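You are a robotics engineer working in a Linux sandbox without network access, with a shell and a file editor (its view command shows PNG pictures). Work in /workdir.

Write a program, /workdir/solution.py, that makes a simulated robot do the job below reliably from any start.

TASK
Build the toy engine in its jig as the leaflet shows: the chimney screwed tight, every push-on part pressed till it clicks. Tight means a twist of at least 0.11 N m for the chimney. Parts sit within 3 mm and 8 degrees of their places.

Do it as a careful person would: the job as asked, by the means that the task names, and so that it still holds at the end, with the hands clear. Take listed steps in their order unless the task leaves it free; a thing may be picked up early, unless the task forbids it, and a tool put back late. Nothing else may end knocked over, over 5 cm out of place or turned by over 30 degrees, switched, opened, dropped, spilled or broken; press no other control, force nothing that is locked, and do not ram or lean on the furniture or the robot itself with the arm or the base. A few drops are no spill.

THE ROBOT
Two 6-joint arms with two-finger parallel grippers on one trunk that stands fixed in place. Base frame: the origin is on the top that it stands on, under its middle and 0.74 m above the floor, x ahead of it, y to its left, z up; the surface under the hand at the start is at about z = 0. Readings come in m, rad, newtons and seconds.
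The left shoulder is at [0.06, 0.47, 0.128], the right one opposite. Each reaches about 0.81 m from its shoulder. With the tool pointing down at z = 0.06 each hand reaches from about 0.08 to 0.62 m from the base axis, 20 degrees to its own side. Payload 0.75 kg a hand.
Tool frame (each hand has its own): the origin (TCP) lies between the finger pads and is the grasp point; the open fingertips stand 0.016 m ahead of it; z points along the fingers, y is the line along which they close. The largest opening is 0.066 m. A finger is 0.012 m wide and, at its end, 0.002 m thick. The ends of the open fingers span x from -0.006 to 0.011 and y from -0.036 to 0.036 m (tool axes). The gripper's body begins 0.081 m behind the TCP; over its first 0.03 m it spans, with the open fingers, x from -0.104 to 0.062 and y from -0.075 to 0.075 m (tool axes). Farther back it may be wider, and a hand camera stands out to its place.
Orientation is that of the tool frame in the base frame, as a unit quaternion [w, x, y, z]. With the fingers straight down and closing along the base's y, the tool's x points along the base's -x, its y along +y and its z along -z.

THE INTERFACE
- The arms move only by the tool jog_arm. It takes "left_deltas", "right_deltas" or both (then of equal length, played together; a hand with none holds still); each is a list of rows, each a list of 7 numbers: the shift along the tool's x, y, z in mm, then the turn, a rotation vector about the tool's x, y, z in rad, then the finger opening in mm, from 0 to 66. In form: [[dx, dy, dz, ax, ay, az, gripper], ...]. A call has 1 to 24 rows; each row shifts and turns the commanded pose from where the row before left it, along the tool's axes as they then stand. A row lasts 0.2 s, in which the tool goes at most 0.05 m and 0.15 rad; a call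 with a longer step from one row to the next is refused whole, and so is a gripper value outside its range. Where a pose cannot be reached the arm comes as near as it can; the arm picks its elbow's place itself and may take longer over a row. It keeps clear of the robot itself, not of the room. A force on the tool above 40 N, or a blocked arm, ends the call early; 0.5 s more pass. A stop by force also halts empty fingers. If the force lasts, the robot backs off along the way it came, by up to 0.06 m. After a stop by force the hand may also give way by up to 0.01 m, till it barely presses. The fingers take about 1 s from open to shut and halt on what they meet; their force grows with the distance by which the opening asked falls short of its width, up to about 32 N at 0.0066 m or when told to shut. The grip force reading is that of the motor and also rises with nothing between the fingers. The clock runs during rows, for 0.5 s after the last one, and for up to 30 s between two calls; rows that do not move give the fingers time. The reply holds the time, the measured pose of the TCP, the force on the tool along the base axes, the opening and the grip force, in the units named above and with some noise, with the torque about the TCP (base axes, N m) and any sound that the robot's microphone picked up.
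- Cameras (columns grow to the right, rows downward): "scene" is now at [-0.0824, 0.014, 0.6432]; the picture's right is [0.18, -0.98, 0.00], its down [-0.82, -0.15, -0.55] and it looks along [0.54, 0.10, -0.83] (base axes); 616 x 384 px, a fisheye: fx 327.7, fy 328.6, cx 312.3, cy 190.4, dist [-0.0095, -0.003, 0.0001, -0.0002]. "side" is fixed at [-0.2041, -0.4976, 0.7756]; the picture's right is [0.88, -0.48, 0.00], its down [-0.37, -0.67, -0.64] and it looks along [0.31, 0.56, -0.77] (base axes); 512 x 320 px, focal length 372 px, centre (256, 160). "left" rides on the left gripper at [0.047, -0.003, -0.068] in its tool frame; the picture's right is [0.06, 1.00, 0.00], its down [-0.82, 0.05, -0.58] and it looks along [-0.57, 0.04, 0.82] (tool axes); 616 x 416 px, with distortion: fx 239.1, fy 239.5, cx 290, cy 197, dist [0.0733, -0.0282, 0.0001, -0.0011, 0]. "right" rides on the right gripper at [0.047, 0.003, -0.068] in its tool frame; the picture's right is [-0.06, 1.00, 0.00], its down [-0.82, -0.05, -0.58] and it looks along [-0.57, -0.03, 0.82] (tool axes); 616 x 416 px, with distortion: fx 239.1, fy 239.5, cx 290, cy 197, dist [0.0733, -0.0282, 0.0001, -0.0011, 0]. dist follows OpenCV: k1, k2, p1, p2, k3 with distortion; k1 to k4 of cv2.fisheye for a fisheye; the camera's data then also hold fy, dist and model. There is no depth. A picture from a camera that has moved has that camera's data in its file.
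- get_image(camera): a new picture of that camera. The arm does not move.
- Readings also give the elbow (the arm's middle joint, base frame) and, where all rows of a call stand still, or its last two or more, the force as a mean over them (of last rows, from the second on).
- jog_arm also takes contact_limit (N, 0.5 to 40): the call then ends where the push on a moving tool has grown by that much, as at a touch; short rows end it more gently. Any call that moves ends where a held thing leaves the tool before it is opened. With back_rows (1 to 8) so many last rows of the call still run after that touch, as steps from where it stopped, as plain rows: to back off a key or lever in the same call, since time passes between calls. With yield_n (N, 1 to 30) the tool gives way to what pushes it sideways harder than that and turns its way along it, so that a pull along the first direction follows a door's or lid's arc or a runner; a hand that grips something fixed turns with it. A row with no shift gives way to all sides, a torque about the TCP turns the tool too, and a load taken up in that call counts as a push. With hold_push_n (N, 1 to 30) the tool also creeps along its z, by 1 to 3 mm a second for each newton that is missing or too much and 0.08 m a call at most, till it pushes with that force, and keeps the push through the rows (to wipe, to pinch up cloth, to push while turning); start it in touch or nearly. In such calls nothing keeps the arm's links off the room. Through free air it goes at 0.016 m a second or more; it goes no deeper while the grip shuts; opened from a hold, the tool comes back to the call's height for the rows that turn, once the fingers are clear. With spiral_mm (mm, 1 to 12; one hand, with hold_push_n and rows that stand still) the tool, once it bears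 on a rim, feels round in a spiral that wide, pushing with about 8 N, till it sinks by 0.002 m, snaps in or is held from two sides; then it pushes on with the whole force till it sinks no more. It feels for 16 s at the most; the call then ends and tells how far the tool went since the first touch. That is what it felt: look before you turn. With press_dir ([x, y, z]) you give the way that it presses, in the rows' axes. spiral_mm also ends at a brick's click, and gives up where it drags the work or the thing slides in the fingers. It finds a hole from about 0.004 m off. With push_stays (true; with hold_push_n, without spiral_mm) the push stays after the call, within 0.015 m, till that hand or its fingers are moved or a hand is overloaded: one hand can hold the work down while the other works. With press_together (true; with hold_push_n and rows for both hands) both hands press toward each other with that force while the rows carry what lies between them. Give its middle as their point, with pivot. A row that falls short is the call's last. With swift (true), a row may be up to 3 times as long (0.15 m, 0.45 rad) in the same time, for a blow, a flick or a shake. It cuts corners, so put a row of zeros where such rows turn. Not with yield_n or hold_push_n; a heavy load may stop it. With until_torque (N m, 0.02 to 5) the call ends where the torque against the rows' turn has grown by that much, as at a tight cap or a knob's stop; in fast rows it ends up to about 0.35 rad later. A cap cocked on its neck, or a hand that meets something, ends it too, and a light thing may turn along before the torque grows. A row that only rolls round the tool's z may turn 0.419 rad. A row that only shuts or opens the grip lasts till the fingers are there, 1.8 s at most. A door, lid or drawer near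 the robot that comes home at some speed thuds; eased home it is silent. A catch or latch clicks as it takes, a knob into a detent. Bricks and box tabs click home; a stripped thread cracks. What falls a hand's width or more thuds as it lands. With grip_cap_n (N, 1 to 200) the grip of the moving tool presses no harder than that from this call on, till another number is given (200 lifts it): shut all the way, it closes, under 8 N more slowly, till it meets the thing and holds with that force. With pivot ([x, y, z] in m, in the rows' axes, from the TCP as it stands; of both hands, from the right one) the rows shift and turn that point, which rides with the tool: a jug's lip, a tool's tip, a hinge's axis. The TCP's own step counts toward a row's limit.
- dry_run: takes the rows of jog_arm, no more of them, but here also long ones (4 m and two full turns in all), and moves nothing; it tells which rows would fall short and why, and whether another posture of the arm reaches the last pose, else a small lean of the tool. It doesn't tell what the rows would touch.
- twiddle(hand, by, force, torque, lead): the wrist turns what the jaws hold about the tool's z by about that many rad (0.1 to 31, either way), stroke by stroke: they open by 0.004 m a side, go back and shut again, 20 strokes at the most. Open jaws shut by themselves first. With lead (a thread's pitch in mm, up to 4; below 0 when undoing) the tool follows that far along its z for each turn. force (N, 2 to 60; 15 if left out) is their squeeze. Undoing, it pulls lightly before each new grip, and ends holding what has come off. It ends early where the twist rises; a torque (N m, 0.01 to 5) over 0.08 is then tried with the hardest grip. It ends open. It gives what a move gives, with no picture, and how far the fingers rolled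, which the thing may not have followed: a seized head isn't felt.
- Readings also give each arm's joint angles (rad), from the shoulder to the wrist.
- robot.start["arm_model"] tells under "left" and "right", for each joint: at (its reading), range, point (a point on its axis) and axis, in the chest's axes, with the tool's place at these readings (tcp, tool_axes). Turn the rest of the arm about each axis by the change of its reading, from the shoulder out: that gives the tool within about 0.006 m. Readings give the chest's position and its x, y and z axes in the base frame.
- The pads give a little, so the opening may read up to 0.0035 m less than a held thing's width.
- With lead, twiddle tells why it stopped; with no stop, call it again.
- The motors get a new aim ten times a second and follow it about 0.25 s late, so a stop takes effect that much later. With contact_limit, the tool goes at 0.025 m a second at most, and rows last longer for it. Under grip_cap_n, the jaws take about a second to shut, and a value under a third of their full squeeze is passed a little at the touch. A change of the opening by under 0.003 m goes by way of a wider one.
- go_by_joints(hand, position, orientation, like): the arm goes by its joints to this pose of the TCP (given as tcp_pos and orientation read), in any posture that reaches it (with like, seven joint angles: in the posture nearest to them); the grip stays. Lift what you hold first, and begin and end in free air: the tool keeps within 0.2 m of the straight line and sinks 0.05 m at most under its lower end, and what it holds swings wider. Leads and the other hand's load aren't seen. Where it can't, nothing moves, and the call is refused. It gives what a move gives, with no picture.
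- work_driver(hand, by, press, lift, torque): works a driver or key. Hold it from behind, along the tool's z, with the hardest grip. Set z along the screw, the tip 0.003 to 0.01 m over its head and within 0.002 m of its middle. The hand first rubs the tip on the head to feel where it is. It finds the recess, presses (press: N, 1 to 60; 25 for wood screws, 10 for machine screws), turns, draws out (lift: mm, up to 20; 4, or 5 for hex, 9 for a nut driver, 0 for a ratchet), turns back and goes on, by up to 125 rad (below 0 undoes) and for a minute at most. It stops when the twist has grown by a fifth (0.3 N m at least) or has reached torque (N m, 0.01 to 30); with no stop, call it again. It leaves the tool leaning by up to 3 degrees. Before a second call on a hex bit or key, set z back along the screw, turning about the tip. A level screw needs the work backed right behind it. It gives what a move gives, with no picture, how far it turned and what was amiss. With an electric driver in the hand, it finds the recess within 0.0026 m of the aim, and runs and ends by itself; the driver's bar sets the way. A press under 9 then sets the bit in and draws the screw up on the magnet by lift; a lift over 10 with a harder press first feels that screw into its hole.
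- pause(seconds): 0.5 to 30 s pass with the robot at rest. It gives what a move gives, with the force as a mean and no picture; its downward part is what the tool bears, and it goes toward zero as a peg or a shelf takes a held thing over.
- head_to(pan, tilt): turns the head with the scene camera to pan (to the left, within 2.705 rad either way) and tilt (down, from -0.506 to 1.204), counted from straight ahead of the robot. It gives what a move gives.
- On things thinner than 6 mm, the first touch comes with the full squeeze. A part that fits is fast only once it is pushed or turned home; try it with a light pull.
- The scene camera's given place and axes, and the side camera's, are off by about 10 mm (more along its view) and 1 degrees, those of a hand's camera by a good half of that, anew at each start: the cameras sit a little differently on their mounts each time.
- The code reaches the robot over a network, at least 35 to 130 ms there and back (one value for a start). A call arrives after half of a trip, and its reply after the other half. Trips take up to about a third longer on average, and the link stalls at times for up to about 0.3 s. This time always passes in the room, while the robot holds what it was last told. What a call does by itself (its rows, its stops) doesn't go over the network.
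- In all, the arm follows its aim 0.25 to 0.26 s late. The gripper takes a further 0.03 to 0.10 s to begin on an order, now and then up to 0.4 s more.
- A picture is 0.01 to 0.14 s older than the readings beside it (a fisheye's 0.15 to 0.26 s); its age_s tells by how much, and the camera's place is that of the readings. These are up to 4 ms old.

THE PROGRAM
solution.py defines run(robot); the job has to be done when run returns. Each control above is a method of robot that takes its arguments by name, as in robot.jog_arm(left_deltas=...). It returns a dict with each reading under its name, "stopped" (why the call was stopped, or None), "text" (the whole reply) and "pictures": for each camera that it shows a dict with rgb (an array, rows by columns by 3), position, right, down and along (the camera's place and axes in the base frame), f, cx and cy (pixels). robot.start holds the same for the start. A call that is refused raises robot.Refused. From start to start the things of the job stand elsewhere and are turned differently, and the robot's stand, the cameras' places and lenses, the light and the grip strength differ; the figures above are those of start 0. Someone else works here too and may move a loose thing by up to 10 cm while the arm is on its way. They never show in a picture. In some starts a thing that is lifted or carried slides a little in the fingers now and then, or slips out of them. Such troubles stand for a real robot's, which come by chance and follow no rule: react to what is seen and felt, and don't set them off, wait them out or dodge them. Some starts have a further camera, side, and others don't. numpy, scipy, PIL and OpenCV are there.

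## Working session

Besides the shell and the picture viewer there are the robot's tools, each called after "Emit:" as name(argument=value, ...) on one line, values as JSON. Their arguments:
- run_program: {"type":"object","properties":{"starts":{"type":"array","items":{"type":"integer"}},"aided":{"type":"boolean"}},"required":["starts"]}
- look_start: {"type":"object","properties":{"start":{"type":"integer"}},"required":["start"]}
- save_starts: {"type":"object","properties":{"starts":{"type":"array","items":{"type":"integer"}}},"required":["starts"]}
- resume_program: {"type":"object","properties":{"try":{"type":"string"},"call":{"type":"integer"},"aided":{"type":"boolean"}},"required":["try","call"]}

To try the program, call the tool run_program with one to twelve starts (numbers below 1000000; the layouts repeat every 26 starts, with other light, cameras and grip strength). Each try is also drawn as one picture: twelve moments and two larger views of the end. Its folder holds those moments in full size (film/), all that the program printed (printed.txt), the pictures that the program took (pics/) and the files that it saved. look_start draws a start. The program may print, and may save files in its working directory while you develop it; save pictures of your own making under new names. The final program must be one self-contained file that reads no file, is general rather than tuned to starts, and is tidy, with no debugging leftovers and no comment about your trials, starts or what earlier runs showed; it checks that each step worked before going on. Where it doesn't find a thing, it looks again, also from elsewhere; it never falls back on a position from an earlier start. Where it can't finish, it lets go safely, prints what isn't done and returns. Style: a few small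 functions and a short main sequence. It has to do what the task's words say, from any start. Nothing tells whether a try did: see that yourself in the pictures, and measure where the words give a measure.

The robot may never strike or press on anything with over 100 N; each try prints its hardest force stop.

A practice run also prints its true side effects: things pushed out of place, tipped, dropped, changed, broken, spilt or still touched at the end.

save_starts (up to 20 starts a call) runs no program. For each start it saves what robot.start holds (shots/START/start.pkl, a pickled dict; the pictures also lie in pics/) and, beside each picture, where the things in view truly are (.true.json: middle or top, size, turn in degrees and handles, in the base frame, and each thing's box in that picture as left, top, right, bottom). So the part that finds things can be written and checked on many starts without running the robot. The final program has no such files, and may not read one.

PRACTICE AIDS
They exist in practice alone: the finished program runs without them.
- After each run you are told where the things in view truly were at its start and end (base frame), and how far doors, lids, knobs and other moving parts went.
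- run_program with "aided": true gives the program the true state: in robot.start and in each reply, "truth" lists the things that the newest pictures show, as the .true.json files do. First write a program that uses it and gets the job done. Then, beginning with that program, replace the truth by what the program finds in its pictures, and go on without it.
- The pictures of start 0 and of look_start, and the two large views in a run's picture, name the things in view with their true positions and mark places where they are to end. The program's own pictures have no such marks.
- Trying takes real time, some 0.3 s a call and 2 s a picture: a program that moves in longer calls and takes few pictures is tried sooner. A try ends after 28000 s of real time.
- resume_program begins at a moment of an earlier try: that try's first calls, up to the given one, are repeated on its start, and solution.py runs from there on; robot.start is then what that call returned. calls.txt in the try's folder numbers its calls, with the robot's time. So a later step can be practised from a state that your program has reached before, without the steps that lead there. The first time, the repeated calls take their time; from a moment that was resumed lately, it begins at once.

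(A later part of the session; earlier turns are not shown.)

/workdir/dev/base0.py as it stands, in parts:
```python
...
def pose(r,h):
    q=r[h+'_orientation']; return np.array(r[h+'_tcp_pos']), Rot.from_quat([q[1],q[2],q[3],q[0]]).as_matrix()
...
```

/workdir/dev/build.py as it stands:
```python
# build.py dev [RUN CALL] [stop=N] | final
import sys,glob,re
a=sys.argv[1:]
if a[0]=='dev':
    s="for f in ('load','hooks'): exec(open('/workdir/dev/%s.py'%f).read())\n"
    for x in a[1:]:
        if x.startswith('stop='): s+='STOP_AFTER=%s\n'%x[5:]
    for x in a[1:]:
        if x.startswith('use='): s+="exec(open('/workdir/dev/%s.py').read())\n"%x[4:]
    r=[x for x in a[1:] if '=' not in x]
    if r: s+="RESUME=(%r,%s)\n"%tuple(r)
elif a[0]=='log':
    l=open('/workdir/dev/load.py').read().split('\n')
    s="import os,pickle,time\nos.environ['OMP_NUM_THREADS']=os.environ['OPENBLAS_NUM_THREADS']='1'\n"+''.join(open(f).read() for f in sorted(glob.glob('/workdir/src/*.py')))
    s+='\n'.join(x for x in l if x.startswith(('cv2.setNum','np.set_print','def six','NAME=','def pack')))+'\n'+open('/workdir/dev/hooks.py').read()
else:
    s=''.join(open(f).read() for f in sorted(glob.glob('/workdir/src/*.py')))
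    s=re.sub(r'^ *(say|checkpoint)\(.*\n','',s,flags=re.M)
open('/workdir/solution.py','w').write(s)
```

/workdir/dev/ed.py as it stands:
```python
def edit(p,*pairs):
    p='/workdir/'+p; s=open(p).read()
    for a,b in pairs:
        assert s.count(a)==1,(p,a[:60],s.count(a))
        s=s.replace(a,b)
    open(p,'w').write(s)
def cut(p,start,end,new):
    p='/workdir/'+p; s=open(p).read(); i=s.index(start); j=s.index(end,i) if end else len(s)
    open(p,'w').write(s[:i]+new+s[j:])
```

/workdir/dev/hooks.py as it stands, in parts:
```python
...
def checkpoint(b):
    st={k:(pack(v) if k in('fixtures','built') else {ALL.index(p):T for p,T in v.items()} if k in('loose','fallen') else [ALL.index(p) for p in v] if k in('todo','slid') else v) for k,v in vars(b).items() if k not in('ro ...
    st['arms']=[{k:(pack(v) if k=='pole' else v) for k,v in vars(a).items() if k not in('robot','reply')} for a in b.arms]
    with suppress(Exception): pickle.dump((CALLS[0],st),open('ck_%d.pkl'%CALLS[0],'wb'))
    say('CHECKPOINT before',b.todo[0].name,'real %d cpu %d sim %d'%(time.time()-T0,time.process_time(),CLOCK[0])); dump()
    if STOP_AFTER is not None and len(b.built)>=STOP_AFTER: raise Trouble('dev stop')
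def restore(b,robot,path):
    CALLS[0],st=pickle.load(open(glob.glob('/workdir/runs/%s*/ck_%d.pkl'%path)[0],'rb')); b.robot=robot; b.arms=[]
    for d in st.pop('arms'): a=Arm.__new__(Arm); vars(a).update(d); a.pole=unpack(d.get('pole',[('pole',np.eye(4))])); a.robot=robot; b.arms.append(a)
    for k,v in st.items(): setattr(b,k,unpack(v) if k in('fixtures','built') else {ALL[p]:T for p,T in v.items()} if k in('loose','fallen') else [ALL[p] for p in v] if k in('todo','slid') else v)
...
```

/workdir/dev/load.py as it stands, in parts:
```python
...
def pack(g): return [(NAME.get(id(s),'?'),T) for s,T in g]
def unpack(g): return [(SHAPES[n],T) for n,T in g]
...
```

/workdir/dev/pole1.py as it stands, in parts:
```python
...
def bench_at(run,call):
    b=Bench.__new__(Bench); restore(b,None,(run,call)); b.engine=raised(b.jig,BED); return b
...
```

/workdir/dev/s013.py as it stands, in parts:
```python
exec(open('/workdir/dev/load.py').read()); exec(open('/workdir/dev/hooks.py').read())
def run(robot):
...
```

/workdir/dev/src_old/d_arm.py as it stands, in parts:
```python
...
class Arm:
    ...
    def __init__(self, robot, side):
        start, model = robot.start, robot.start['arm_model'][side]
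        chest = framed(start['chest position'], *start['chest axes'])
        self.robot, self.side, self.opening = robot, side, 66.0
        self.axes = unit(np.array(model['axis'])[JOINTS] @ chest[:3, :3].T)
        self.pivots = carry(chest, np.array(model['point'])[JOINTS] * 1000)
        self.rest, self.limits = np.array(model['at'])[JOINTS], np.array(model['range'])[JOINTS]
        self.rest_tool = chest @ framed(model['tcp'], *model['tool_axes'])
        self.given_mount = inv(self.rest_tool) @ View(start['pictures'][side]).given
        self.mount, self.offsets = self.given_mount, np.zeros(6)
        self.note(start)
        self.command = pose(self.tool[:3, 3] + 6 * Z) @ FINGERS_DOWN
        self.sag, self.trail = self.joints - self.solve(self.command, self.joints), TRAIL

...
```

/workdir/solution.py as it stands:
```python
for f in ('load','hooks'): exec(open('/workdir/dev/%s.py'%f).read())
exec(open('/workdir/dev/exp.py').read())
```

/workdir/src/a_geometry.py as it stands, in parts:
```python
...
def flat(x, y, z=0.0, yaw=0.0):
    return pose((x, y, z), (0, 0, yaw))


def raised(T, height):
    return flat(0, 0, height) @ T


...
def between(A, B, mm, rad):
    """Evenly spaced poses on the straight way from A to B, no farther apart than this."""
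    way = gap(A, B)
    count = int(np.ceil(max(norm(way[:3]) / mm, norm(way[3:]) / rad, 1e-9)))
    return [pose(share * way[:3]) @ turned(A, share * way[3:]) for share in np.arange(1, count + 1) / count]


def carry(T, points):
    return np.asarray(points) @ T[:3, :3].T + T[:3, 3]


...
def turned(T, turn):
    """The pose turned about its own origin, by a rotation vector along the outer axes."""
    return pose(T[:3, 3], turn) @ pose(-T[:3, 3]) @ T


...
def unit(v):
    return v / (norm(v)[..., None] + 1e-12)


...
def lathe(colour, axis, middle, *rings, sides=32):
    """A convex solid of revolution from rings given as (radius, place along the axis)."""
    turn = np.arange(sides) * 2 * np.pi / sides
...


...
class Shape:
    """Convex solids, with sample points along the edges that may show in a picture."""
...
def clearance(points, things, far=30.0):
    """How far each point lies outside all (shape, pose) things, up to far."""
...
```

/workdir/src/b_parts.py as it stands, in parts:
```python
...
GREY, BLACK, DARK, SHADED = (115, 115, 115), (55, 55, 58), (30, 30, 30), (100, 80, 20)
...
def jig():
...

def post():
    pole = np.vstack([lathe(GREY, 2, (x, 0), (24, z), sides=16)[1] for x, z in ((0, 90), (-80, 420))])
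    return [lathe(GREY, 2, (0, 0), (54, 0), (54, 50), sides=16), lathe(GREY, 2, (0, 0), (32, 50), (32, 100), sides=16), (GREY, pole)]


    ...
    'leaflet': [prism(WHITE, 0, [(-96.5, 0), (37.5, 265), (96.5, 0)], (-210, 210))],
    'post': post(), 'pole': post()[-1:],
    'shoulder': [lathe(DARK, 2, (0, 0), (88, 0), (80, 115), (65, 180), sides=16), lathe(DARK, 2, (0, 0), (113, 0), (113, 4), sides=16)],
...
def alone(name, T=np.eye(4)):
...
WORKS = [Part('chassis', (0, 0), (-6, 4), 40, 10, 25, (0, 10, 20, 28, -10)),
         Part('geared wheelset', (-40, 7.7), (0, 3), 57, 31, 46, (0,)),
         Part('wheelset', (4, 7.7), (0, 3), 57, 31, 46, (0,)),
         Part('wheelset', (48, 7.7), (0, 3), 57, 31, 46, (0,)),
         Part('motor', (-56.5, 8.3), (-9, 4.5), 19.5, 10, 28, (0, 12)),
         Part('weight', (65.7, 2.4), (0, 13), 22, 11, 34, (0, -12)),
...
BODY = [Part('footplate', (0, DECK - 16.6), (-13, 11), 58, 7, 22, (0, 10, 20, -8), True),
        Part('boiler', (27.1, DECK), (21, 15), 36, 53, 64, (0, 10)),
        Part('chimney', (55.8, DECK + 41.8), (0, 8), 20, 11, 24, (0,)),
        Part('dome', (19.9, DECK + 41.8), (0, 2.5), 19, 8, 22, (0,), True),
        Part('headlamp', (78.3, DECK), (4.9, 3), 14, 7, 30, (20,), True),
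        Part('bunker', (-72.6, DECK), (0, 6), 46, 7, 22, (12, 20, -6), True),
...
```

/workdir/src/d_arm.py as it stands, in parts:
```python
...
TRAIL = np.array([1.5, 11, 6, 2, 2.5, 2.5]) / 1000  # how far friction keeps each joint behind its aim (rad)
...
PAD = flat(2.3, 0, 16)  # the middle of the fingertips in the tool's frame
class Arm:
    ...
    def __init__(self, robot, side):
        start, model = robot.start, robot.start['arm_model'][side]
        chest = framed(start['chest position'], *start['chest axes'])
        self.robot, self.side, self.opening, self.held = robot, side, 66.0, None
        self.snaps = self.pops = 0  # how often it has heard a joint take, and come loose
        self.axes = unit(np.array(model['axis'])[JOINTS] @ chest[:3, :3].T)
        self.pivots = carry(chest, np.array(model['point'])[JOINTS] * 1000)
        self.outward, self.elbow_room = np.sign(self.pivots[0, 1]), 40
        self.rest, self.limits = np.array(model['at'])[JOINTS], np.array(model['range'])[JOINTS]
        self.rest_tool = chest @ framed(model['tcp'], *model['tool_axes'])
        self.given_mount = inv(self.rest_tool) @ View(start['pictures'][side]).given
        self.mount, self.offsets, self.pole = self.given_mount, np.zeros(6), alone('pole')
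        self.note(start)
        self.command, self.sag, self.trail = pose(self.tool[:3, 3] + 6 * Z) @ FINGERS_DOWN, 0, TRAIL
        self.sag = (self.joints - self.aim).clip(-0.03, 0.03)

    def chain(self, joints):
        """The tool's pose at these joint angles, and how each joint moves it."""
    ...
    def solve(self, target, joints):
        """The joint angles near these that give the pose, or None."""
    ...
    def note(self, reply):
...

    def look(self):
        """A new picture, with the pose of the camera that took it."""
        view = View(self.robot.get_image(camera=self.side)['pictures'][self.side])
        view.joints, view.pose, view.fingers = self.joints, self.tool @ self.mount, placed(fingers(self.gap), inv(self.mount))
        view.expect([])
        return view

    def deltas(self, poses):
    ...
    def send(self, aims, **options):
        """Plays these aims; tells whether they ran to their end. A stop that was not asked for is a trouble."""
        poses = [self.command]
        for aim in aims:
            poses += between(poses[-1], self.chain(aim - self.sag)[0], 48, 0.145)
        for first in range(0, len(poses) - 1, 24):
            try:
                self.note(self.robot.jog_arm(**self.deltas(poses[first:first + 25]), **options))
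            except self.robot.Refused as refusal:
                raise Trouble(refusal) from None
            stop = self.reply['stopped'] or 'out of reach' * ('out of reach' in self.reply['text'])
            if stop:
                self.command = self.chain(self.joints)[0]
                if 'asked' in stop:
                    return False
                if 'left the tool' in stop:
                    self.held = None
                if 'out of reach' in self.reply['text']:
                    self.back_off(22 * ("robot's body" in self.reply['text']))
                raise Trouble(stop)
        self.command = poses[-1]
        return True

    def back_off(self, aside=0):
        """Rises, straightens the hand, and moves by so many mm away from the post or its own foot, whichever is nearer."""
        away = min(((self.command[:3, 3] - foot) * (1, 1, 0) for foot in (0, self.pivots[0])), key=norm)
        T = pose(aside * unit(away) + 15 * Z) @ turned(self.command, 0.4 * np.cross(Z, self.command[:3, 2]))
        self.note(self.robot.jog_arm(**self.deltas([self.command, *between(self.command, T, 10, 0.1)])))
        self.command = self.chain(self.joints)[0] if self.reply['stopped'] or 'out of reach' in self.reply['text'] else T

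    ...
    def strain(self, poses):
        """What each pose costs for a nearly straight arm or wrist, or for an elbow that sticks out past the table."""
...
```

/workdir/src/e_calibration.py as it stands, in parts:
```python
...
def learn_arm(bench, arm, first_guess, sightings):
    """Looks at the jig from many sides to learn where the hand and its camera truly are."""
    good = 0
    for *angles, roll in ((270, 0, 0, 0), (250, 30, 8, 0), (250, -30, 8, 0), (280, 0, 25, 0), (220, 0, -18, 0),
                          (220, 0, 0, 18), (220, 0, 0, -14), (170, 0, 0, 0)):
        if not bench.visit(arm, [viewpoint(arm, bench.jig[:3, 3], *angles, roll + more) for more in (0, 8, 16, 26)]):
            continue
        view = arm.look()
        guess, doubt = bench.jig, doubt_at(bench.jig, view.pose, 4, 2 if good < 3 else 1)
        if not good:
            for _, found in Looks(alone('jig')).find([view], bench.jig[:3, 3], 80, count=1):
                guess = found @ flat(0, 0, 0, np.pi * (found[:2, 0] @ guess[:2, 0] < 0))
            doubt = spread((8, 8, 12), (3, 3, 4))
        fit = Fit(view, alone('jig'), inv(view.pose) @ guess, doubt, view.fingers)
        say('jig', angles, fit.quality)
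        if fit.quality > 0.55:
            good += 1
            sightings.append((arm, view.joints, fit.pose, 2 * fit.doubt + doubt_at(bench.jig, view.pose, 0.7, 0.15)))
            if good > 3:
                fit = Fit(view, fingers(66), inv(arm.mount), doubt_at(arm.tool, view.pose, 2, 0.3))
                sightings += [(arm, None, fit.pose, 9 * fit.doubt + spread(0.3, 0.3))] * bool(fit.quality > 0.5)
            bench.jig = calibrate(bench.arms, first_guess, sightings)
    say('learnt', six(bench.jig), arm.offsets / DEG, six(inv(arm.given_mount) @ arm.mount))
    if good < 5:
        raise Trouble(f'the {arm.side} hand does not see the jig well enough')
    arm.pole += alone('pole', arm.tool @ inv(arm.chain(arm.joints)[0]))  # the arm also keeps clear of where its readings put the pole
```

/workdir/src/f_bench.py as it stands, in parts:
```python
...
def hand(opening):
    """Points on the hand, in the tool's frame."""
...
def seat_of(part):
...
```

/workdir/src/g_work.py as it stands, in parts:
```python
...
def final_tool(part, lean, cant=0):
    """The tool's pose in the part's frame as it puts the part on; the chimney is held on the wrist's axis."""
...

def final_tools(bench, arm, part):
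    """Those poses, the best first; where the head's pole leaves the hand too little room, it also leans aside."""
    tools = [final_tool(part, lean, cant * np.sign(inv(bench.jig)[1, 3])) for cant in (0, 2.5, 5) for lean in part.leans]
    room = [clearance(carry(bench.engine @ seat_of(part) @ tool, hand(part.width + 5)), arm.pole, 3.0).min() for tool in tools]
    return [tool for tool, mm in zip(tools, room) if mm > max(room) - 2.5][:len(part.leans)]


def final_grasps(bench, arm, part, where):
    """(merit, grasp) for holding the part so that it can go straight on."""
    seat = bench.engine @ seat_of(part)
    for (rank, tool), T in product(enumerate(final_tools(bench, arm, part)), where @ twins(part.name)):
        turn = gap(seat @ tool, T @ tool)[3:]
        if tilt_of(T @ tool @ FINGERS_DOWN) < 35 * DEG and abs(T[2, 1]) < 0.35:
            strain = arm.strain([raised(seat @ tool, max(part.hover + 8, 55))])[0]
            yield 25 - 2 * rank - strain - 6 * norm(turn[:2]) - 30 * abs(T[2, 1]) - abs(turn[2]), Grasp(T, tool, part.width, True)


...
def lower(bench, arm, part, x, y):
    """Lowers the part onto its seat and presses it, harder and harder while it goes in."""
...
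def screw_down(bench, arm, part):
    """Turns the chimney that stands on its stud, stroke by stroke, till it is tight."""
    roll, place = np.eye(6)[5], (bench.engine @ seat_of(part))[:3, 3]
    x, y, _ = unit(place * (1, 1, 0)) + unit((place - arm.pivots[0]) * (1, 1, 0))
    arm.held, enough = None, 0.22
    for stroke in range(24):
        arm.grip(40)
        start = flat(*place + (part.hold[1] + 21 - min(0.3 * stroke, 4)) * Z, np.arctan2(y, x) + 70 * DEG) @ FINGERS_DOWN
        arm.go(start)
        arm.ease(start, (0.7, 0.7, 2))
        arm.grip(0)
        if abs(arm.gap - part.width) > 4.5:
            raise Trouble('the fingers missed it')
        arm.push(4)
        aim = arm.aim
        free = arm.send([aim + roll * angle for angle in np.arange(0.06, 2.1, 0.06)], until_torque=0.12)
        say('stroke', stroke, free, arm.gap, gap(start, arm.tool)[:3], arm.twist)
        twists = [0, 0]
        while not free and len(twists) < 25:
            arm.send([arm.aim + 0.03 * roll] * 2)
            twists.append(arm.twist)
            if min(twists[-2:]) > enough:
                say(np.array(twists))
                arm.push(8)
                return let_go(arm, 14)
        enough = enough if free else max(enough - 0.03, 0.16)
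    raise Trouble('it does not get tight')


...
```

```bash
cd /workdir && cat > dev/pole3.py <<'E'
exec(open('/workdir/dev/pole1.py').read().split("if __name__")[0])
b=bench_at('054_start224',432)
pole = np.vstack([lathe(GREY, 2, (x, 0), (21, z), sides=16)[1] for x, z in ((0, 90), (-80, 420))])
S=Shape([lathe(GREY, 2, (0, 0), (31, 50), (31, 100), sides=16), (GREY, pole)])
B=Shape(post()[:1])
for part in WORKS+BODY:
    arm=b.arms[part in WORKS]; print(part.name)
    for cant,dx in ((0,0),(2.5,0),(5,0))+(((0,30),(0,40),(0,50),(2.5,45)) if part.name=='footplate' else ()):
        out=''
        for lean in part.leans:
            T=b.engine@seat_of(part)@flat(dx,0)@final_tool(part,lean,cant); p=carry(T,hand(part.width))
            out+=' | l%d true %.1f read %.1f low %.1f base %.1f s%.0f'%(lean,clearance(p,[(S,arm.pole[0][1])]).min(),clearance(p,[(S,arm.pole[1][1])]).min(),clearance(p-12*Z,[(S,arm.pole[1][1])]).min(),clearance(p-12*Z,[(B,arm.pole[1][1])]).min(),arm.strain([raised(T,55)])[0])
        print('   ',cant,dx,out)
E
python dev/pole3.py
```

```text
chassis
    0 0  | l0 true -2.8 read 2.6 low -0.5 base -2.7 s0 | l10 true 4.2 read 7.8 low 5.2 base -1.7 s0 | l20 true 7.9 read 9.5 low 9.2 base 0.1 s2 | l28 true 11.7 read 12.8 low 12.5 base 0.9 s133 | l-10 true -4.3 read 2.6 low -0.6 base -3.3 s0
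    2.5 0  | l0 true 2.0 read 7.5 low 4.4 base -1.4 s0 | l10 true 6.7 read 10.4 low 9.8 base -0.2 s0 | l20 true 10.1 read 12.0 low 11.6 base 1.6 s3 | l28 true 13.9 read 15.0 low 14.7 base 2.3 s138 | l-10 true 0.4 read 7.4 low 4.3 base -2.1 s0
    5 0  | l0 true 6.6 read 11.9 low 9.4 base -0.1 s0 | l10 true 9.4 read 13.1 low 12.8 base 1.2 s0 | l20 true 12.3 read 14.7 low 14.4 base 3.1 s3 | l28 true 16.1 read 17.3 low 17.0 base 3.6 s143 | l-10 true 5.1 read 11.4 low 9.3 base -0.9 s0
geared wheelset
    0 0  | l0 true -5.9 read -1.3 low -1.6 base -6.2 s0
    2.5 0  | l0 true -3.5 read 1.2 low 0.9 base -4.5 s0
    5 0  | l0 true -1.0 read 3.8 low 3.5 base -3.0 s0
wheelset
    0 0  | l0 true -2.9 read -0.3 low -0.6 base -4.8 s0
    2.5 0  | l0 true -0.9 read 2.3 low 1.9 base -3.9 s0
    5 0  | l0 true 1.4 read 4.9 low 4.5 base -2.9 s0
wheelset
    0 0  | l0 true 29.3 read 27.5 low 23.0 base 13.5 s0
    2.5 0  | l0 true 30.0 read 29.0 low 24.8 base 14.5 s0
    5 0  | l0 true 30.0 read 30.0 low 27.4 base 15.6 s0
motor
    0 0  | l0 true 1.8 read 10.6 low 8.0 base 10.7 s0 | l12 true -3.9 read 3.9 low 0.8 base 9.4 s0
    2.5 0  | l0 true 6.2 read 15.0 low 12.4 base 12.0 s0 | l12 true 0.7 read 8.5 low 5.4 base 10.7 s0
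    5 0  | l0 true 11.5 read 19.8 low 16.8 base 13.5 s0 | l12 true 5.4 read 13.2 low 10.1 base 12.0 s0
weight
    0 0  | l0 true 30.0 read 30.0 low 30.0 base 30.0 s23 | l-12 true 28.2 read 30.0 low 22.7 base 24.9 s0
    2.5 0  | l0 true 30.0 read 30.0 low 30.0 base 30.0 s26 | l-12 true 30.0 read 30.0 low 24.4 base 26.1 s0
    5 0  | l0 true 30.0 read 30.0 low 30.0 base 30.0 s28 | l-12 true 30.0 read 30.0 low 26.8 base 27.3 s0
cell
    0 0  | l0 true 1.7 read 7.3 low 4.2 base 9.8 s0 | l10 true 13.3 read 14.7 low 12.0 base 12.5 s0 | l18 true 22.7 read 24.2 low 22.6 base 13.1 s15
    2.5 0  | l0 true 6.3 read 12.0 low 9.3 base 11.1 s0 | l10 true 16.4 read 19.3 low 16.6 base 13.7 s0 | l18 true 24.8 read 26.7 low 25.8 base 14.5 s16
    5 0  | l0 true 11.5 read 16.6 low 13.6 base 12.6 s0 | l10 true 20.4 read 24.0 low 21.3 base 14.7 s0 | l18 true 27.0 read 29.1 low 28.8 base 15.9 s18
footplate
    0 0  | l0 true -2.4 read 2.3 low -3.9 base -3.1 s0 | l10 true -0.6 read 1.5 low -3.3 base -3.1 s0 | l20 true 0.6 read 1.0 low -3.3 base -3.3 s0 | l-8 true -1.7 read 3.4 low -3.6 base -3.3 s0
    2.5 0  | l0 true 0.0 read 3.9 low -1.4 base -2.1 s0 | l10 true 1.5 read 3.7 low -0.9 base -2.9 s0 | l20 true 2.7 read 2.9 low -0.9 base -3.1 s0 | l-8 true 0.3 read 6.1 low -1.5 base -1.8 s0
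    5 0  | l0 true 2.3 read 5.9 low 1.0 base -1.4 s0 | l10 true 3.6 read 5.9 low 1.4 base -1.4 s0 | l20 true 5.0 read 5.0 low 1.6 base -2.3 s0 | l-8 true 2.4 read 7.8 low 0.9 base -1.7 s0
    0 30  | l0 true 4.6 read 1.4 low -2.0 base 0.1 s0 | l10 true 11.4 read 4.7 low 2.4 base 0.8 s0 | l20 true 18.4 read 9.9 low 8.7 base 0.8 s0 | l-8 true 1.1 read -1.0 low -5.0 base -0.8 s0
    0 40  | l0 true 12.8 read 5.2 low 3.2 base 3.7 s0 | l10 true 19.6 read 10.3 low 9.8 base 4.1 s0 | l20 true 26.6 read 17.3 low 16.8 base 4.6 s0 | l-8 true 6.7 read 2.6 low -0.1 base 2.9 s0
    0 50  | l0 true 21.1 read 11.6 low 11.0 base 6.6 s0 | l10 true 27.8 read 18.4 low 17.9 base 7.6 s0 | l20 true 30.0 read 25.4 low 24.9 base 9.0 s0 | l-8 true 13.5 read 6.5 low 5.3 base 6.2 s0
    2.5 45  | l0 true 18.3 read 9.1 low 8.5 base 5.3 s0 | l10 true 25.1 read 16.0 low 15.4 base 7.2 s0 | l20 true 30.0 read 23.0 low 22.4 base 7.7 s0 | l-8 true 13.2 read 4.9 low 4.5 base 4.3 s0
boiler
    0 0  | l0 true 30.0 read 28.0 low 27.4 base 23.2 s0 | l10 true 30.0 read 30.0 low 30.0 base 25.4 s0
    2.5 0  | l0 true 30.0 read 29.5 low 28.9 base 24.4 s0 | l10 true 30.0 read 30.0 low 30.0 base 25.8 s0
    5 0  | l0 true 30.0 read 30.0 low 30.0 base 25.6 s0 | l10 true 30.0 read 30.0 low 30.0 base 26.2 s0
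chimney
    0 0  | l0 true 30.0 read 30.0 low 30.0 base 30.0 s0
    2.5 0  | l0 true 30.0 read 30.0 low 30.0 base 30.0 s0
    5 0  | l0 true 30.0 read 30.0 low 30.0 base 30.0 s0
dome
    0 0  | l0 true 20.6 read 18.3 low 15.6 base 30.0 s0
    2.5 0  | l0 true 25.0 read 22.9 low 20.2 base 30.0 s0
    5 0  | l0 true 29.5 read 28.1 low 25.2 base 30.0 s0
headlamp
    0 0  | l20 true 30.0 read 30.0 low 30.0 base 30.0 s0
    2.5 0  | l20 true 30.0 read 30.0 low 30.0 base 30.0 s0
    5 0  | l20 true 30.0 read 30.0 low 30.0 base 30.0 s0
bunker
    0 0  | l12 true 3.9 read 7.5 low 5.4 base 18.0 s0 | l20 true 1.0 read 3.5 low 0.7 base 16.5 s0 | l-6 true 12.6 read 20.0 low 18.5 base 18.5 s0
    2.5 0  | l12 true 7.2 read 12.2 low 9.6 base 18.5 s0 | l20 true 5.4 read 8.2 low 5.3 base 17.9 s0 | l-6 true 14.4 read 21.2 low 19.7 base 18.9 s0
    5 0  | l12 true 9.2 read 15.4 low 12.9 base 18.8 s0 | l20 true 7.8 read 12.5 low 9.5 base 18.7 s0 | l-6 true 16.4 read 23.1 low 21.4 base 19.5 s0
cab
    0 0  | l6 true 6.9 read 8.2 low 5.3 base 16.9 s0 | l16 true 7.5 read 8.0 low 5.0 base 16.6 s0
    2.5 0  | l6 true 10.7 read 11.1 low 7.4 base 18.1 s0 | l16 true 10.6 read 10.5 low 7.1 base 17.8 s0
    5 0  | l6 true 12.5 read 12.9 low 9.4 base 19.2 s0 | l16 true 12.1 read 11.8 low 9.0 base 18.9 s0
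roof
    0 0  | l6 true 12.0 read 13.5 low 10.6 base 30.0 s0 | l16 true 12.5 read 13.2 low 10.4 base 30.0 s0
    2.5 0  | l6 true 15.7 read 17.6 low 13.0 base 30.0 s0 | l16 true 14.3 read 17.4 low 12.4 base 30.0 s0
    5 0  | l6 true 16.5 read 18.3 low 14.6 base 30.0 s0 | l16 true 15.4 read 17.9 low 13.3 base 30.0 s0
```

```bash
cd /workdir && sed -i 's/^    arm=b.arms\[part in WORKS\]; print(part.name)/    arm=b.arms[part in WORKS]; j=arm.solve(b.engine@seat_of(part)@final_tool(part,0),arm.joints); arm.pole[1]=(0,arm.chain(j)[0]@inv(arm.chain(j-arm.offsets)[0]))\n    if part.name in ("weight","boiler","chimney","headlamp"): continue\n    print(part.name)/' dev/pole3.py && python dev/pole3.py
```

```text
chassis
    0 0  | l0 true -2.8 read 4.2 low 1.1 base -2.1 s0 | l10 true 4.2 read 9.9 low 7.1 base 0.3 s0 | l20 true 7.9 read 11.8 low 11.4 base 1.0 s2 | l28 true 11.7 read 15.1 low 14.7 base 1.6 s133 | l-10 true -4.3 read 4.2 low 1.1 base -3.1 s0
    2.5 0  | l0 true 2.0 read 9.1 low 6.0 base -0.5 s0 | l10 true 6.7 read 12.7 low 11.7 base 1.7 s0 | l20 true 10.1 read 14.3 low 13.9 base 2.4 s3 | l28 true 13.9 read 17.3 low 16.9 base 3.0 s138 | l-10 true 0.4 read 9.1 low 6.0 base -1.8 s0
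    5 0  | l0 true 6.6 read 13.8 low 11.0 base 1.0 s0 | l10 true 9.4 read 15.4 low 15.0 base 3.1 s0 | l20 true 12.3 read 17.0 low 16.7 base 3.9 s3 | l28 true 16.1 read 19.6 low 19.2 base 4.5 s143 | l-10 true 5.1 read 13.6 low 10.9 base -0.4 s0
geared wheelset
    0 0  | l0 true -5.9 read -0.4 low -0.7 base -5.5 s0
    2.5 0  | l0 true -3.5 read 2.0 low 1.8 base -4.6 s0
    5 0  | l0 true -1.0 read 4.6 low 4.4 base -3.7 s0
wheelset
    0 0  | l0 true -2.9 read 2.1 low 1.7 base -4.0 s0
    2.5 0  | l0 true -0.9 read 4.6 low 4.2 base -2.2 s0
    5 0  | l0 true 1.4 read 7.2 low 6.9 base -0.5 s0
wheelset
    0 0  | l0 true 29.3 read 29.9 low 24.9 base 13.6 s0
    2.5 0  | l0 true 30.0 read 30.0 low 27.5 base 15.8 s0
    5 0  | l0 true 30.0 read 30.0 low 30.0 base 17.6 s0
motor
    0 0  | l0 true 1.8 read 9.0 low 6.6 base 10.1 s0 | l12 true -3.9 read 3.0 low -0.0 base 7.4 s0
    2.5 0  | l0 true 6.2 read 13.5 low 10.9 base 11.3 s0 | l12 true 0.7 read 7.6 low 4.6 base 8.8 s0
    5 0  | l0 true 11.5 read 18.7 low 15.7 base 12.5 s0 | l12 true 5.4 read 12.3 low 9.3 base 10.3 s0
cell
    0 0  | l0 true 1.7 read 8.9 low 5.8 base 11.9 s0 | l10 true 13.3 read 16.6 low 13.9 base 12.7 s0 | l18 true 22.7 read 26.4 low 23.1 base 13.4 s15
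    2.5 0  | l0 true 6.3 read 13.9 low 11.0 base 13.3 s0 | l10 true 16.4 read 21.3 low 18.5 base 14.2 s0 | l18 true 24.8 read 28.9 low 25.6 base 15.0 s16
    5 0  | l0 true 11.5 read 18.2 low 15.4 base 14.4 s0 | l10 true 20.4 read 25.9 low 23.2 base 15.8 s0 | l18 true 27.0 read 30.0 low 28.2 base 16.6 s18
footplate
    0 0  | l0 true -2.4 read -5.6 low -8.4 base -9.9 s0 | l10 true -0.6 read -5.9 low -8.9 base -9.7 s0 | l20 true 0.6 read -5.1 low -9.3 base -9.6 s0 | l-8 true -1.7 read -5.7 low -7.7 base -10.4 s0
    2.5 0  | l0 true 0.0 read -3.1 low -5.0 base -9.8 s0 | l10 true 1.5 read -3.7 low -6.6 base -9.6 s0 | l20 true 2.7 read -3.4 low -7.1 base -9.6 s0 | l-8 true 0.3 read -1.3 low -4.8 base -9.6 s0
    5 0  | l0 true 2.3 read -1.4 low -3.0 base -9.5 s0 | l10 true 3.6 read -1.6 low -4.3 base -8.9 s0 | l20 true 5.0 read -1.5 low -4.8 base -9.2 s0 | l-8 true 2.4 read 0.2 low -2.4 base -9.5 s0
    0 30  | l0 true 4.6 read -3.1 low -8.0 base -5.3 s0 | l10 true 11.4 read 1.4 low -1.5 base -5.2 s0 | l20 true 18.4 read 6.8 low 5.6 base -3.8 s0 | l-8 true 1.1 read -6.0 low -11.4 base -5.1 s0
    0 40  | l0 true 12.8 read 2.3 low -0.2 base -2.2 s0 | l10 true 19.6 read 7.2 low 6.7 base -1.3 s0 | l20 true 26.6 read 14.9 low 14.3 base 0.1 s0 | l-8 true 6.7 read -3.4 low -6.1 base -2.4 s0
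    0 50  | l0 true 21.1 read 8.5 low 7.9 base 3.2 s0 | l10 true 27.8 read 16.2 low 15.6 base 4.4 s0 | l20 true 30.0 read 24.4 low 23.7 base 5.8 s0 | l-8 true 13.5 read 3.3 low 1.1 base 2.4 s0
    2.5 45  | l0 true 18.3 read 5.9 low 5.3 base 1.4 s0 | l10 true 25.1 read 12.9 low 12.3 base 2.0 s0 | l20 true 30.0 read 20.5 low 19.8 base 2.8 s0 | l-8 true 13.2 read 2.0 low 0.1 base 1.1 s0
dome
    0 0  | l0 true 20.6 read 11.5 low 8.8 base 30.0 s0
    2.5 0  | l0 true 25.0 read 16.1 low 13.3 base 30.0 s0
    5 0  | l0 true 29.5 read 20.7 low 17.9 base 30.0 s0
bunker
    0 0  | l12 true 3.9 read -2.6 low -4.6 base 9.6 s0 | l20 true 1.0 read -6.9 low -9.8 base 9.7 s0 | l-6 true 12.6 read 13.5 low 12.0 base 10.9 s0
    2.5 0  | l12 true 7.2 read 1.4 low -0.6 base 9.7 s0 | l20 true 5.4 read -2.3 low -5.2 base 9.8 s0 | l-6 true 14.4 read 14.7 low 13.3 base 12.1 s0
    5 0  | l12 true 9.2 read 6.1 low 3.5 base 10.7 s0 | l20 true 7.8 read 2.3 low -0.5 base 9.9 s0 | l-6 true 16.4 read 16.3 low 14.6 base 12.3 s0
cab
    0 0  | l6 true 6.9 read -1.3 low -4.2 base 12.7 s0 | l16 true 7.5 read -1.5 low -4.4 base 12.4 s0
    2.5 0  | l6 true 10.7 read 3.5 low -0.3 base 13.8 s0 | l16 true 10.6 read 3.3 low -0.9 base 13.5 s0
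    5 0  | l6 true 12.5 read 5.5 low 1.3 base 15.0 s0 | l16 true 12.1 read 4.6 low 1.1 base 14.7 s0
roof
    0 0  | l6 true 12.0 read 3.8 low 0.9 base 30.0 s0 | l16 true 12.5 read 3.6 low 0.7 base 30.0 s0
    2.5 0  | l6 true 15.7 read 8.6 low 5.7 base 30.0 s0 | l16 true 14.3 read 8.3 low 5.4 base 30.0 s0
    5 0  | l6 true 16.5 read 11.7 low 7.5 base 30.0 s0 | l16 true 15.4 read 11.5 low 6.9 base 30.0 s0
```

```bash
cd /workdir && python - <<'E'
exec(open('dev/ed.py').read())
edit('src/b_parts.py',
("""def post():
    pole = np.vstack([lathe(GREY, 2, (x, 0), (24, z), sides=16)[1] for x, z in ((0, 90), (-80, 420))])
    return [lathe(GREY, 2, (0, 0), (54, 0), (54, 50), sides=16), lathe(GREY, 2, (0, 0), (32, 50), (32, 100), sides=16), (GREY, pole)]
""","""def post():
    pole = np.vstack([lathe(GREY, 2, (x, 0), (21, z), sides=16)[1] for x, z in ((0, 90), (-80, 420))])
    return [lathe(GREY, 2, (0, 0), (54, 0), (54, 50), sides=16), lathe(GREY, 2, (0, 0), (31, 50), (31, 100), sides=16), (GREY, pole)]
"""),("'pole': post()[-1:]","'pole': post()[1:]"))
edit('src/e_calibration.py',
("""    arm.pole += alone('pole', arm.tool @ inv(arm.chain(arm.joints)[0]))  # the arm also keeps clear of where its readings put the pole
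""",""))
edit('src/d_arm.py',
("self.mount, self.offsets, self.pole = self.given_mount, np.zeros(6), alone('pole')","self.mount, self.offsets = self.given_mount, np.zeros(6)"),
("""    def look(self):""","""    def misreading(self, T):
        \"\"\"What takes read poses to true ones where the tool is at T.\"\"\"
        joints = self.solve(T, self.joints)
        return np.eye(4) if joints is None else T @ inv(self.chain(joints - self.offsets)[0])

    def look(self):"""),
("""                if 'out of reach' in self.reply['text']:
                    self.back_off""","""                if 'out of reach' in self.reply['text']:
                    self.sag = self.sag.clip(-4 * TRAIL, 4 * TRAIL)
                    self.back_off"""),
("""        T = pose(aside * unit(away) + 15 * Z) @ turned(self.command, 0.4 * np.cross(Z, self.command[:3, 2]))
        self.note(self.robot.jog_arm(**self.deltas([self.command, *between(self.command, T, 10, 0.1)])))
""","""        above = raised(self.command, 24)
        T = pose(aside * unit(away)) @ turned(above, 0.4 * np.cross(Z, above[:3, 2]))
        self.note(self.robot.jog_arm(**self.deltas([self.command, *between(self.command, above, 8, 1), *between(above, T, 10, 0.1)])))
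"""))
cut('src/g_work.py','def final_tools','def final_grasps','''def final_tools(bench, arm, part):
    """Those poses, the best first, that leave room by the head's pole, also for an aim that is misread and pressed lower.

    Where room is short, the hand takes the footplate farther ahead, and leans aside for the other parts.
    """
    seat, side = bench.engine @ seat_of(part), np.sign(inv(bench.jig)[1, 3])
    ways = [(0, 0), (50, 0)] if part.name == 'footplate' else [(0, 0), (0, 2.5), (0, 5)]
    tools = [flat(ahead, 0) @ final_tool(part, lean, cant * side) for ahead, cant in ways for lean in part.leans]
    poles = alone('pole') + alone('pole', raised(arm.misreading(seat @ tools[0]), 12))
    room = [clearance(carry(seat @ tool, hand(part.width)), poles, 2.0).min() for tool in tools]
    return [tool for tool, mm in zip(tools, room) if mm > max(room) - 2.4][:len(part.leans)]


''')
edit('src/g_work.py',
("roll, place = np.eye(6)[5], (bench","roll, place = np.eye(6)[5] * np.sign(arm.axes[5] @ arm.rest_tool[:3, 2]), (bench"))
edit('dev/hooks.py',("(pack(v) if k=='pole' else v)","v"),(" a.pole=unpack(d.get('pole',[('pole',np.eye(4))]));",""))
E
cat > dev/pole4.py <<'E'
exec(open('/workdir/dev/pole1.py').read().split("if __name__")[0])
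for run in ('054_start224','054_start250','051_start198','049_start154','054_start179'):
  b=bench_at(run,sorted(int(f.split('_')[-1][:-4]) for f in glob.glob('/workdir/runs/%s/ck_*'%run))[0]); print(run,[np.sign(a.axes[5]@a.rest_tool[:3,2]) for a in b.arms])
  out=''
  for part in WORKS+BODY:
    arm=sorted(b.arms,key=lambda arm:(arm.pivots[0]@b.jig[:3,0])*(1 if part in BODY else -1))[1]
    out+=part.name+str([(round((T@PAD)[0,3]-part.hold[0]),round(np.degrees(-np.arcsin(T[0,2]))),round(np.degrees(np.arcsin(T[1,2])))) for T in final_tools(b,arm,part)])+' '
  print(out)
E
python dev/pole4.py
```

```text
054_start224 [np.float64(-1.0), np.float64(1.0)]
chassis[(-1, 10, 0), (-3, 20, 0), (-4, 28, 0), (0, 0, 2), (-1, 10, 2)] geared wheelset[(0, 0, 5)] wheelset[(0, 0, 2)] wheelset[(0, 0, 0)] motor[(0, 0, 0), (0, 0, 2)] weight[(0, 0, 0), (2, -12, 0)] cell[(0, 0, 0), (-1, 10, 0), (-3, 18, 0)] footplate[(50, 0, 0), (49, 10, 0), (47, 20, 0), (51, -8, 0)] boiler[(0, 0, 0), (-1, 10, 0)] chimney[(2, 0, 0)] dome[(0, 0, 0)] headlamp[(-3, 20, 0)] bunker[(1, -6, 0), (-2, 12, 2), (1, -6, 2)] cab[(-1, 6, 2), (-2, 16, 2)] roof[(-1, 6, 0), (-2, 16, 0)] 
054_start250 [np.float64(-1.0), np.float64(1.0)]
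chassis[(-1, 10, 0), (-3, 20, 0), (-4, 28, 0), (0, 0, 2), (-1, 10, 2)] geared wheelset[(0, 0, 5)] wheelset[(0, 0, 2)] wheelset[(0, 0, 0)] motor[(0, 0, 0), (0, 0, 2)] weight[(0, 0, 0), (2, -12, 0)] cell[(0, 0, 0), (-1, 10, 0), (-3, 18, 0)] footplate[(50, 0, 0), (49, 10, 0), (47, 20, 0), (51, -8, 0)] boiler[(0, 0, 0), (-1, 10, 0)] chimney[(2, 0, 0)] dome[(0, 0, 0)] headlamp[(-3, 20, 0)] bunker[(1, -6, 0), (-2, 12, 2), (1, -6, 2)] cab[(-1, 6, 2), (-1, 6, 5)] roof[(-1, 6, 0), (-2, 16, 0)] 
051_start198 [np.float64(-1.0), np.float64(1.0)]
chassis[(-1, 10, 0), (-3, 20, 0), (-4, 28, 0), (0, 0, 2), (-1, 10, 2)] geared wheelset[(0, 0, 5)] wheelset[(0, 0, 2)] wheelset[(0, 0, 0)] motor[(0, 0, 0), (0, 0, 2)] weight[(0, 0, 0), (2, -12, 0)] cell[(0, 0, 0), (-1, 10, 0), (-3, 18, 0)] footplate[(50, 0, 0), (49, 10, 0), (47, 20, 0), (51, -8, 0)] boiler[(0, 0, 0), (-1, 10, 0)] chimney[(2, 0, 0)] dome[(0, 0, 0)] headlamp[(-3, 20, 0)] bunker[(1, -6, 0), (-2, 12, 2), (1, -6, 2)] cab[(-1, 6, 2), (-1, 6, 5)] roof[(-1, 6, 0), (-2, 16, 0)] 
049_start154 [np.float64(-1.0), np.float64(1.0)]
chassis[(0, 0, 0), (-1, 10, 0), (-3, 20, 0), (-4, 28, 0), (1, -10, 0)] geared wheelset[(0, 0, 0)] wheelset[(0, 0, 0)] wheelset[(0, 0, 0)] motor[(0, 0, 0), (-2, 12, 0)] weight[(0, 0, 0), (2, -12, 0)] cell[(0, 0, 0), (-1, 10, 0), (-3, 18, 0)] footplate[(0, 0, 0), (-1, 10, 0), (-3, 20, 0), (1, -8, 0)] boiler[(0, 0, 0), (-1, 10, 0)] chimney[(2, 0, 0)] dome[(0, 0, 0)] headlamp[(-3, 20, 0)] bunker[(-2, 12, 0), (-3, 20, 0), (1, -6, 0)] cab[(-1, 6, 0), (-2, 16, 0)] roof[(-1, 6, 0), (-2, 16, 0)] 
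054_start179 [np.float64(-1.0), np.float64(1.0)]
chassis[(0, 0, 0), (-1, 10, 0), (-3, 20, 0), (-4, 28, 0), (1, -10, 0)] geared wheelset[(0, 0, 0)] wheelset[(0, 0, 0)] wheelset[(0, 0, 0)] motor[(0, 0, 0), (-2, 12, 0)] weight[(0, 0, 0), (2, -12, 0)] cell[(0, 0, 0), (-1, 10, 0), (-3, 18, 0)] footplate[(0, 0, 0), (-1, 10, 0), (-3, 20, 0), (1, -8, 0)] boiler[(0, 0, 0), (-1, 10, 0)] chimney[(2, 0, 0)] dome[(0, 0, 0)] headlamp[(-3, 20, 0)] bunker[(-2, 12, 0), (-3, 20, 0), (1, -6, 0)] cab[(-1, 6, 0), (-2, 16, 0)] roof[(-1, 6, 0), (-2, 16, 0)] 
```

```bash
cd /workdir && python dev/build.py log
```

```text
(no output)
```

Emit:
run_program(starts=[224,250,276,302,200,201])

```text
start 224: the simulator could not run this start; take another

start 250: the simulator could not run this start; take another

start 276: the simulator could not run this start; take another

start 302: the simulator could not run this start; take another

start 200: the simulator could not run this start; take another

start 201: the simulator could not run this start; take another
```

```bash
cd /workdir; ls runs | tail -7; for d in runs/056*; do echo $d; ls $d | head -20 | tr '\n' ' '; grep -E "CHECKPOINT|TROUBLE|END" $d/log.txt | tail -2; tail -1 $d/log.txt | cut -c1-200; done; free -m; uptime; df -h /workdir /tmp | tail -2; ps aux --sort=-%cpu | head -5
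```

```text
055_start16
056_start200
056_start201
056_start224
056_start250
056_start276
056_start302
runs/056_start200
ck_108.pkl ck_155.pkl ck_195.pkl ck_232.pkl ck_266.pkl ck_309.pkl ck_353.pkl ck_70.pkl log.txt pics printed.txt solution.py views.pkl [309] CHECKPOINT before cell real 453 cpu 48 sim 430
[353] CHECKPOINT before footplate real 511 cpu 52 sim 495
[367] way [ [ 30., -134., 120.] ,  [177., -50., 120.] ,  [205., 35., 120.] ,  [205., 35., 94.] ]
runs/056_start201
ck_115.pkl ck_153.pkl ck_200.pkl ck_247.pkl ck_283.pkl ck_318.pkl ck_394.pkl ck_70.pkl log.txt pics printed.txt solution.py views.pkl [333] TROUBLE cell stopped in row 7 (left hand : the held thing left the tool; the commanded pose is now the measured one [ 250. 171.58 89.32 -124.77 -128.58 -0.32] 0.0
[394] CHECKPOINT before footplate real 542 cpu 59 sim 523
[403] grasp 22.67 True 58 [-13.92 0. 27.82 15.69 0. 179.32] [ [ 288., -440., 141.] ,  [ 103., -295., 119.] ,  [ 38., -150., 97.] ,  [ 38., -150., 97.] ]
runs/056_start224
ck_155.pkl ck_201.pkl ck_241.pkl ck_282.pkl ck_88.pkl log.txt pics printed.txt solution.py views.pkl [241] CHECKPOINT before wheelset real 353 cpu 64 sim 336
[282] CHECKPOINT before motor real 396 cpu 68 sim 388
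[331] hold 2.44
runs/056_start250
ck_171.pkl ck_211.pkl ck_253.pkl ck_294.pkl ck_357.pkl ck_90.pkl log.txt pics printed.txt solution.py views.pkl [294] CHECKPOINT before motor real 450 cpu 61 sim 405
[357] CHECKPOINT before weight real 521 cpu 70 sim 498
[377] engine 0.59 700 [0.12 0.12 0.29] [ 0.25 -0.2 -0.22 -0.07 -0.01 -0.08]
runs/056_start276
ck_126.pkl ck_167.pkl ck_208.pkl ck_251.pkl ck_315.pkl ck_90.pkl log.txt pics printed.txt solution.py views.pkl [251] CHECKPOINT before motor real 355 cpu 45 sim 333
[315] CHECKPOINT before weight real 427 cpu 54 sim 425
[353] relaxed [-0.05 0.11 1.19 0.16 -4.22 -0.01]
runs/056_start302
ck_124.pkl ck_163.pkl ck_204.pkl ck_250.pkl ck_312.pkl ck_352.pkl ck_90.pkl log.txt pics printed.txt solution.py views.pkl [312] CHECKPOINT before weight real 467 cpu 55 sim 428
[352] CHECKPOINT before cell real 519 cpu 60 sim 485
[377] see cell 0.66 122 [-0.02 -0.01 0.31 0. 0. -0. ]
               total        used        free      shared  buff/cache   available
Mem:            3984         354        3347          13         516        3630
Swap:              0           0           0
 13:08:52 up 49 min,  0 users,  load average: 0.39, 0.54, 0.49
/dev/vda        252G  4.4G   77G   6% /
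/dev/vda        252G  4.4G   77G   6% /
USER       PID %CPU %MEM    VSZ   RSS TTY      STAT START   TIME COMMAND
root         1  0.8  0.3  66444 13876 ?        S<Ll 12:18   0:26 /process_api --firecracker-init --addr 0.0.0.0:2024 --max-ws-buffer-size 32768 --block-local-connections --log-vsock-port 5002 --control-vsock-port 5001 --listen-vsock-port 2024 --tcp-readiness-only --auth-required
root       440  0.5  0.0      0     0 ?        I    12:19   0:16 [kdamond.0]
root      2428  0.0  0.0      0     0 ?        I    12:51   0:00 [kworker/1:2-cgroup_pidlist_destroy]
```

```bash
cd /workdir && (dmesg 2>/dev/null | tail -5); cat runs/056*/printed.txt; sed -n '/before weight/,$p' runs/056_start276/log.txt | cut -c1-150; grep -E "TROUBLE|>>" runs/056_start2{24,50}/log.txt | cut -c1-220 | head -20
```

```text
cell: stopped in row 7 (left hand): the held thing left the tool; the commanded pose is now the measured one
chassis: it has been moved
chassis: it has been moved
[315] CHECKPOINT before weight real 427 cpu 54 sim 425
[316] grasp 21.56 True 22 [ 0.64 0. 29.93 0. -12. 0. ] [ [ 84., -33., 120.] ,  [ 75., -117., 120.] ,  [ 67., -201., 120.] ,  [ 67., -201., 98.] ]
[318] explain 0.46 [( 0.51 ,  [ 1., 1., 0., -0., -0., -90.]  , ( 0.35 ,  [ 2., 1., 0., 0., 0., -89.]  , ( 0.32 ,  [ 2., -0., 0., -0., -0., -95.]  ]
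[318] see weight 0.63 196 [ 0.01 0.17 -0.43 -0.01 0.02 0.6 ]
[321] see weight 0.56 194 [ 0.38 0.01 -0.03 -0.01 -0.07 -0.05]
[324] gripped 20.8 [-0.39 -0.55 -0.59]
[326] held [ 0.59 ,  0.59 ] [ 0.44 0.02 -0.41 -0.02 -0.04 -0. ]
[327] way [ [ 50., -200., 120.] ,  [ 87., -52., 120.] ,  [123., 96., 120.] ,  [123., 96., 96.] ]
[330] held [ 0.65 ] [-0.03 0.05 -0.3 -0.03 0.59 0.02]
[330] engine 0.64 677 [0.12 0.14 0.31] [-0.47 -0.67 0.59 0.12 0.03 -0.02]
[332] held [ 0.56 ,  0.52 ] [-0.04 0.02 -0.04 -0.03 0.1 -0. ]
[332] engine 0.67 700 [0.12 0.14 0.29] [ 0.4 -0.12 -0.13 0.1 -0.05 0.04]
[340] held [ 0.71 ] [ 0. -0.03 -0.04 -0.01 0.07 0.03]
[340] engine 0.59 700 [0.11 0.12 0.25] [-0.27 0. 0.01 0.13 0.07 0.06]
[340] hold 2.33
[345] entry [ 0.57 0.07 10.84 0.02 -0.05 0.07]
[346] down 8.5 [-0.17 -0.13 7.95 0.01 -0.2 0.17]
[347] down 6 [-0.07 -0.13 7.75 0.01 -0.2 0.17]
[348] push 4 [-0.07 -0.13 7.65 0. -0.2 0.25] [-0.42, 2.37, 3.08]
[349] push 8 [ 0.04 -0.03 7.65 0.01 -0.2 0.25] [-0.38, 5.91, 7.87]
[350] push 12 [ 0.08 0.13 7.16 -0.08 -0.28 0.32] [0.35, 12.09, 10.6]
[351] push 16 [-1.31 0.04 -0.09 0.02 0.45 0.09] [0.37, 12.19, 10.22]
[353] held [ 0.52 ,  0.77 ] [ 1.33 0.1 1.37 -0. -4.77 -0. ]
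[353] engine 0.61 679 [0.1 0.09 0.22] [ 0.05 0.14 0.44 -0.05 -0.03 0.02]
[353] relaxed [-0.05 0.11 1.19 0.16 -4.22 -0.01]
runs/056_start224/log.txt:[95] TROUBLE chassis it has been moved [ 192.03 -226.5 46.6 127.5 -124.47 -3.02] 52.2
runs/056_start250/log.txt:[96] TROUBLE chassis it has been moved [ 193.13 -225.61 47.25 127.24 -124.99 -2.96] 51.9
```

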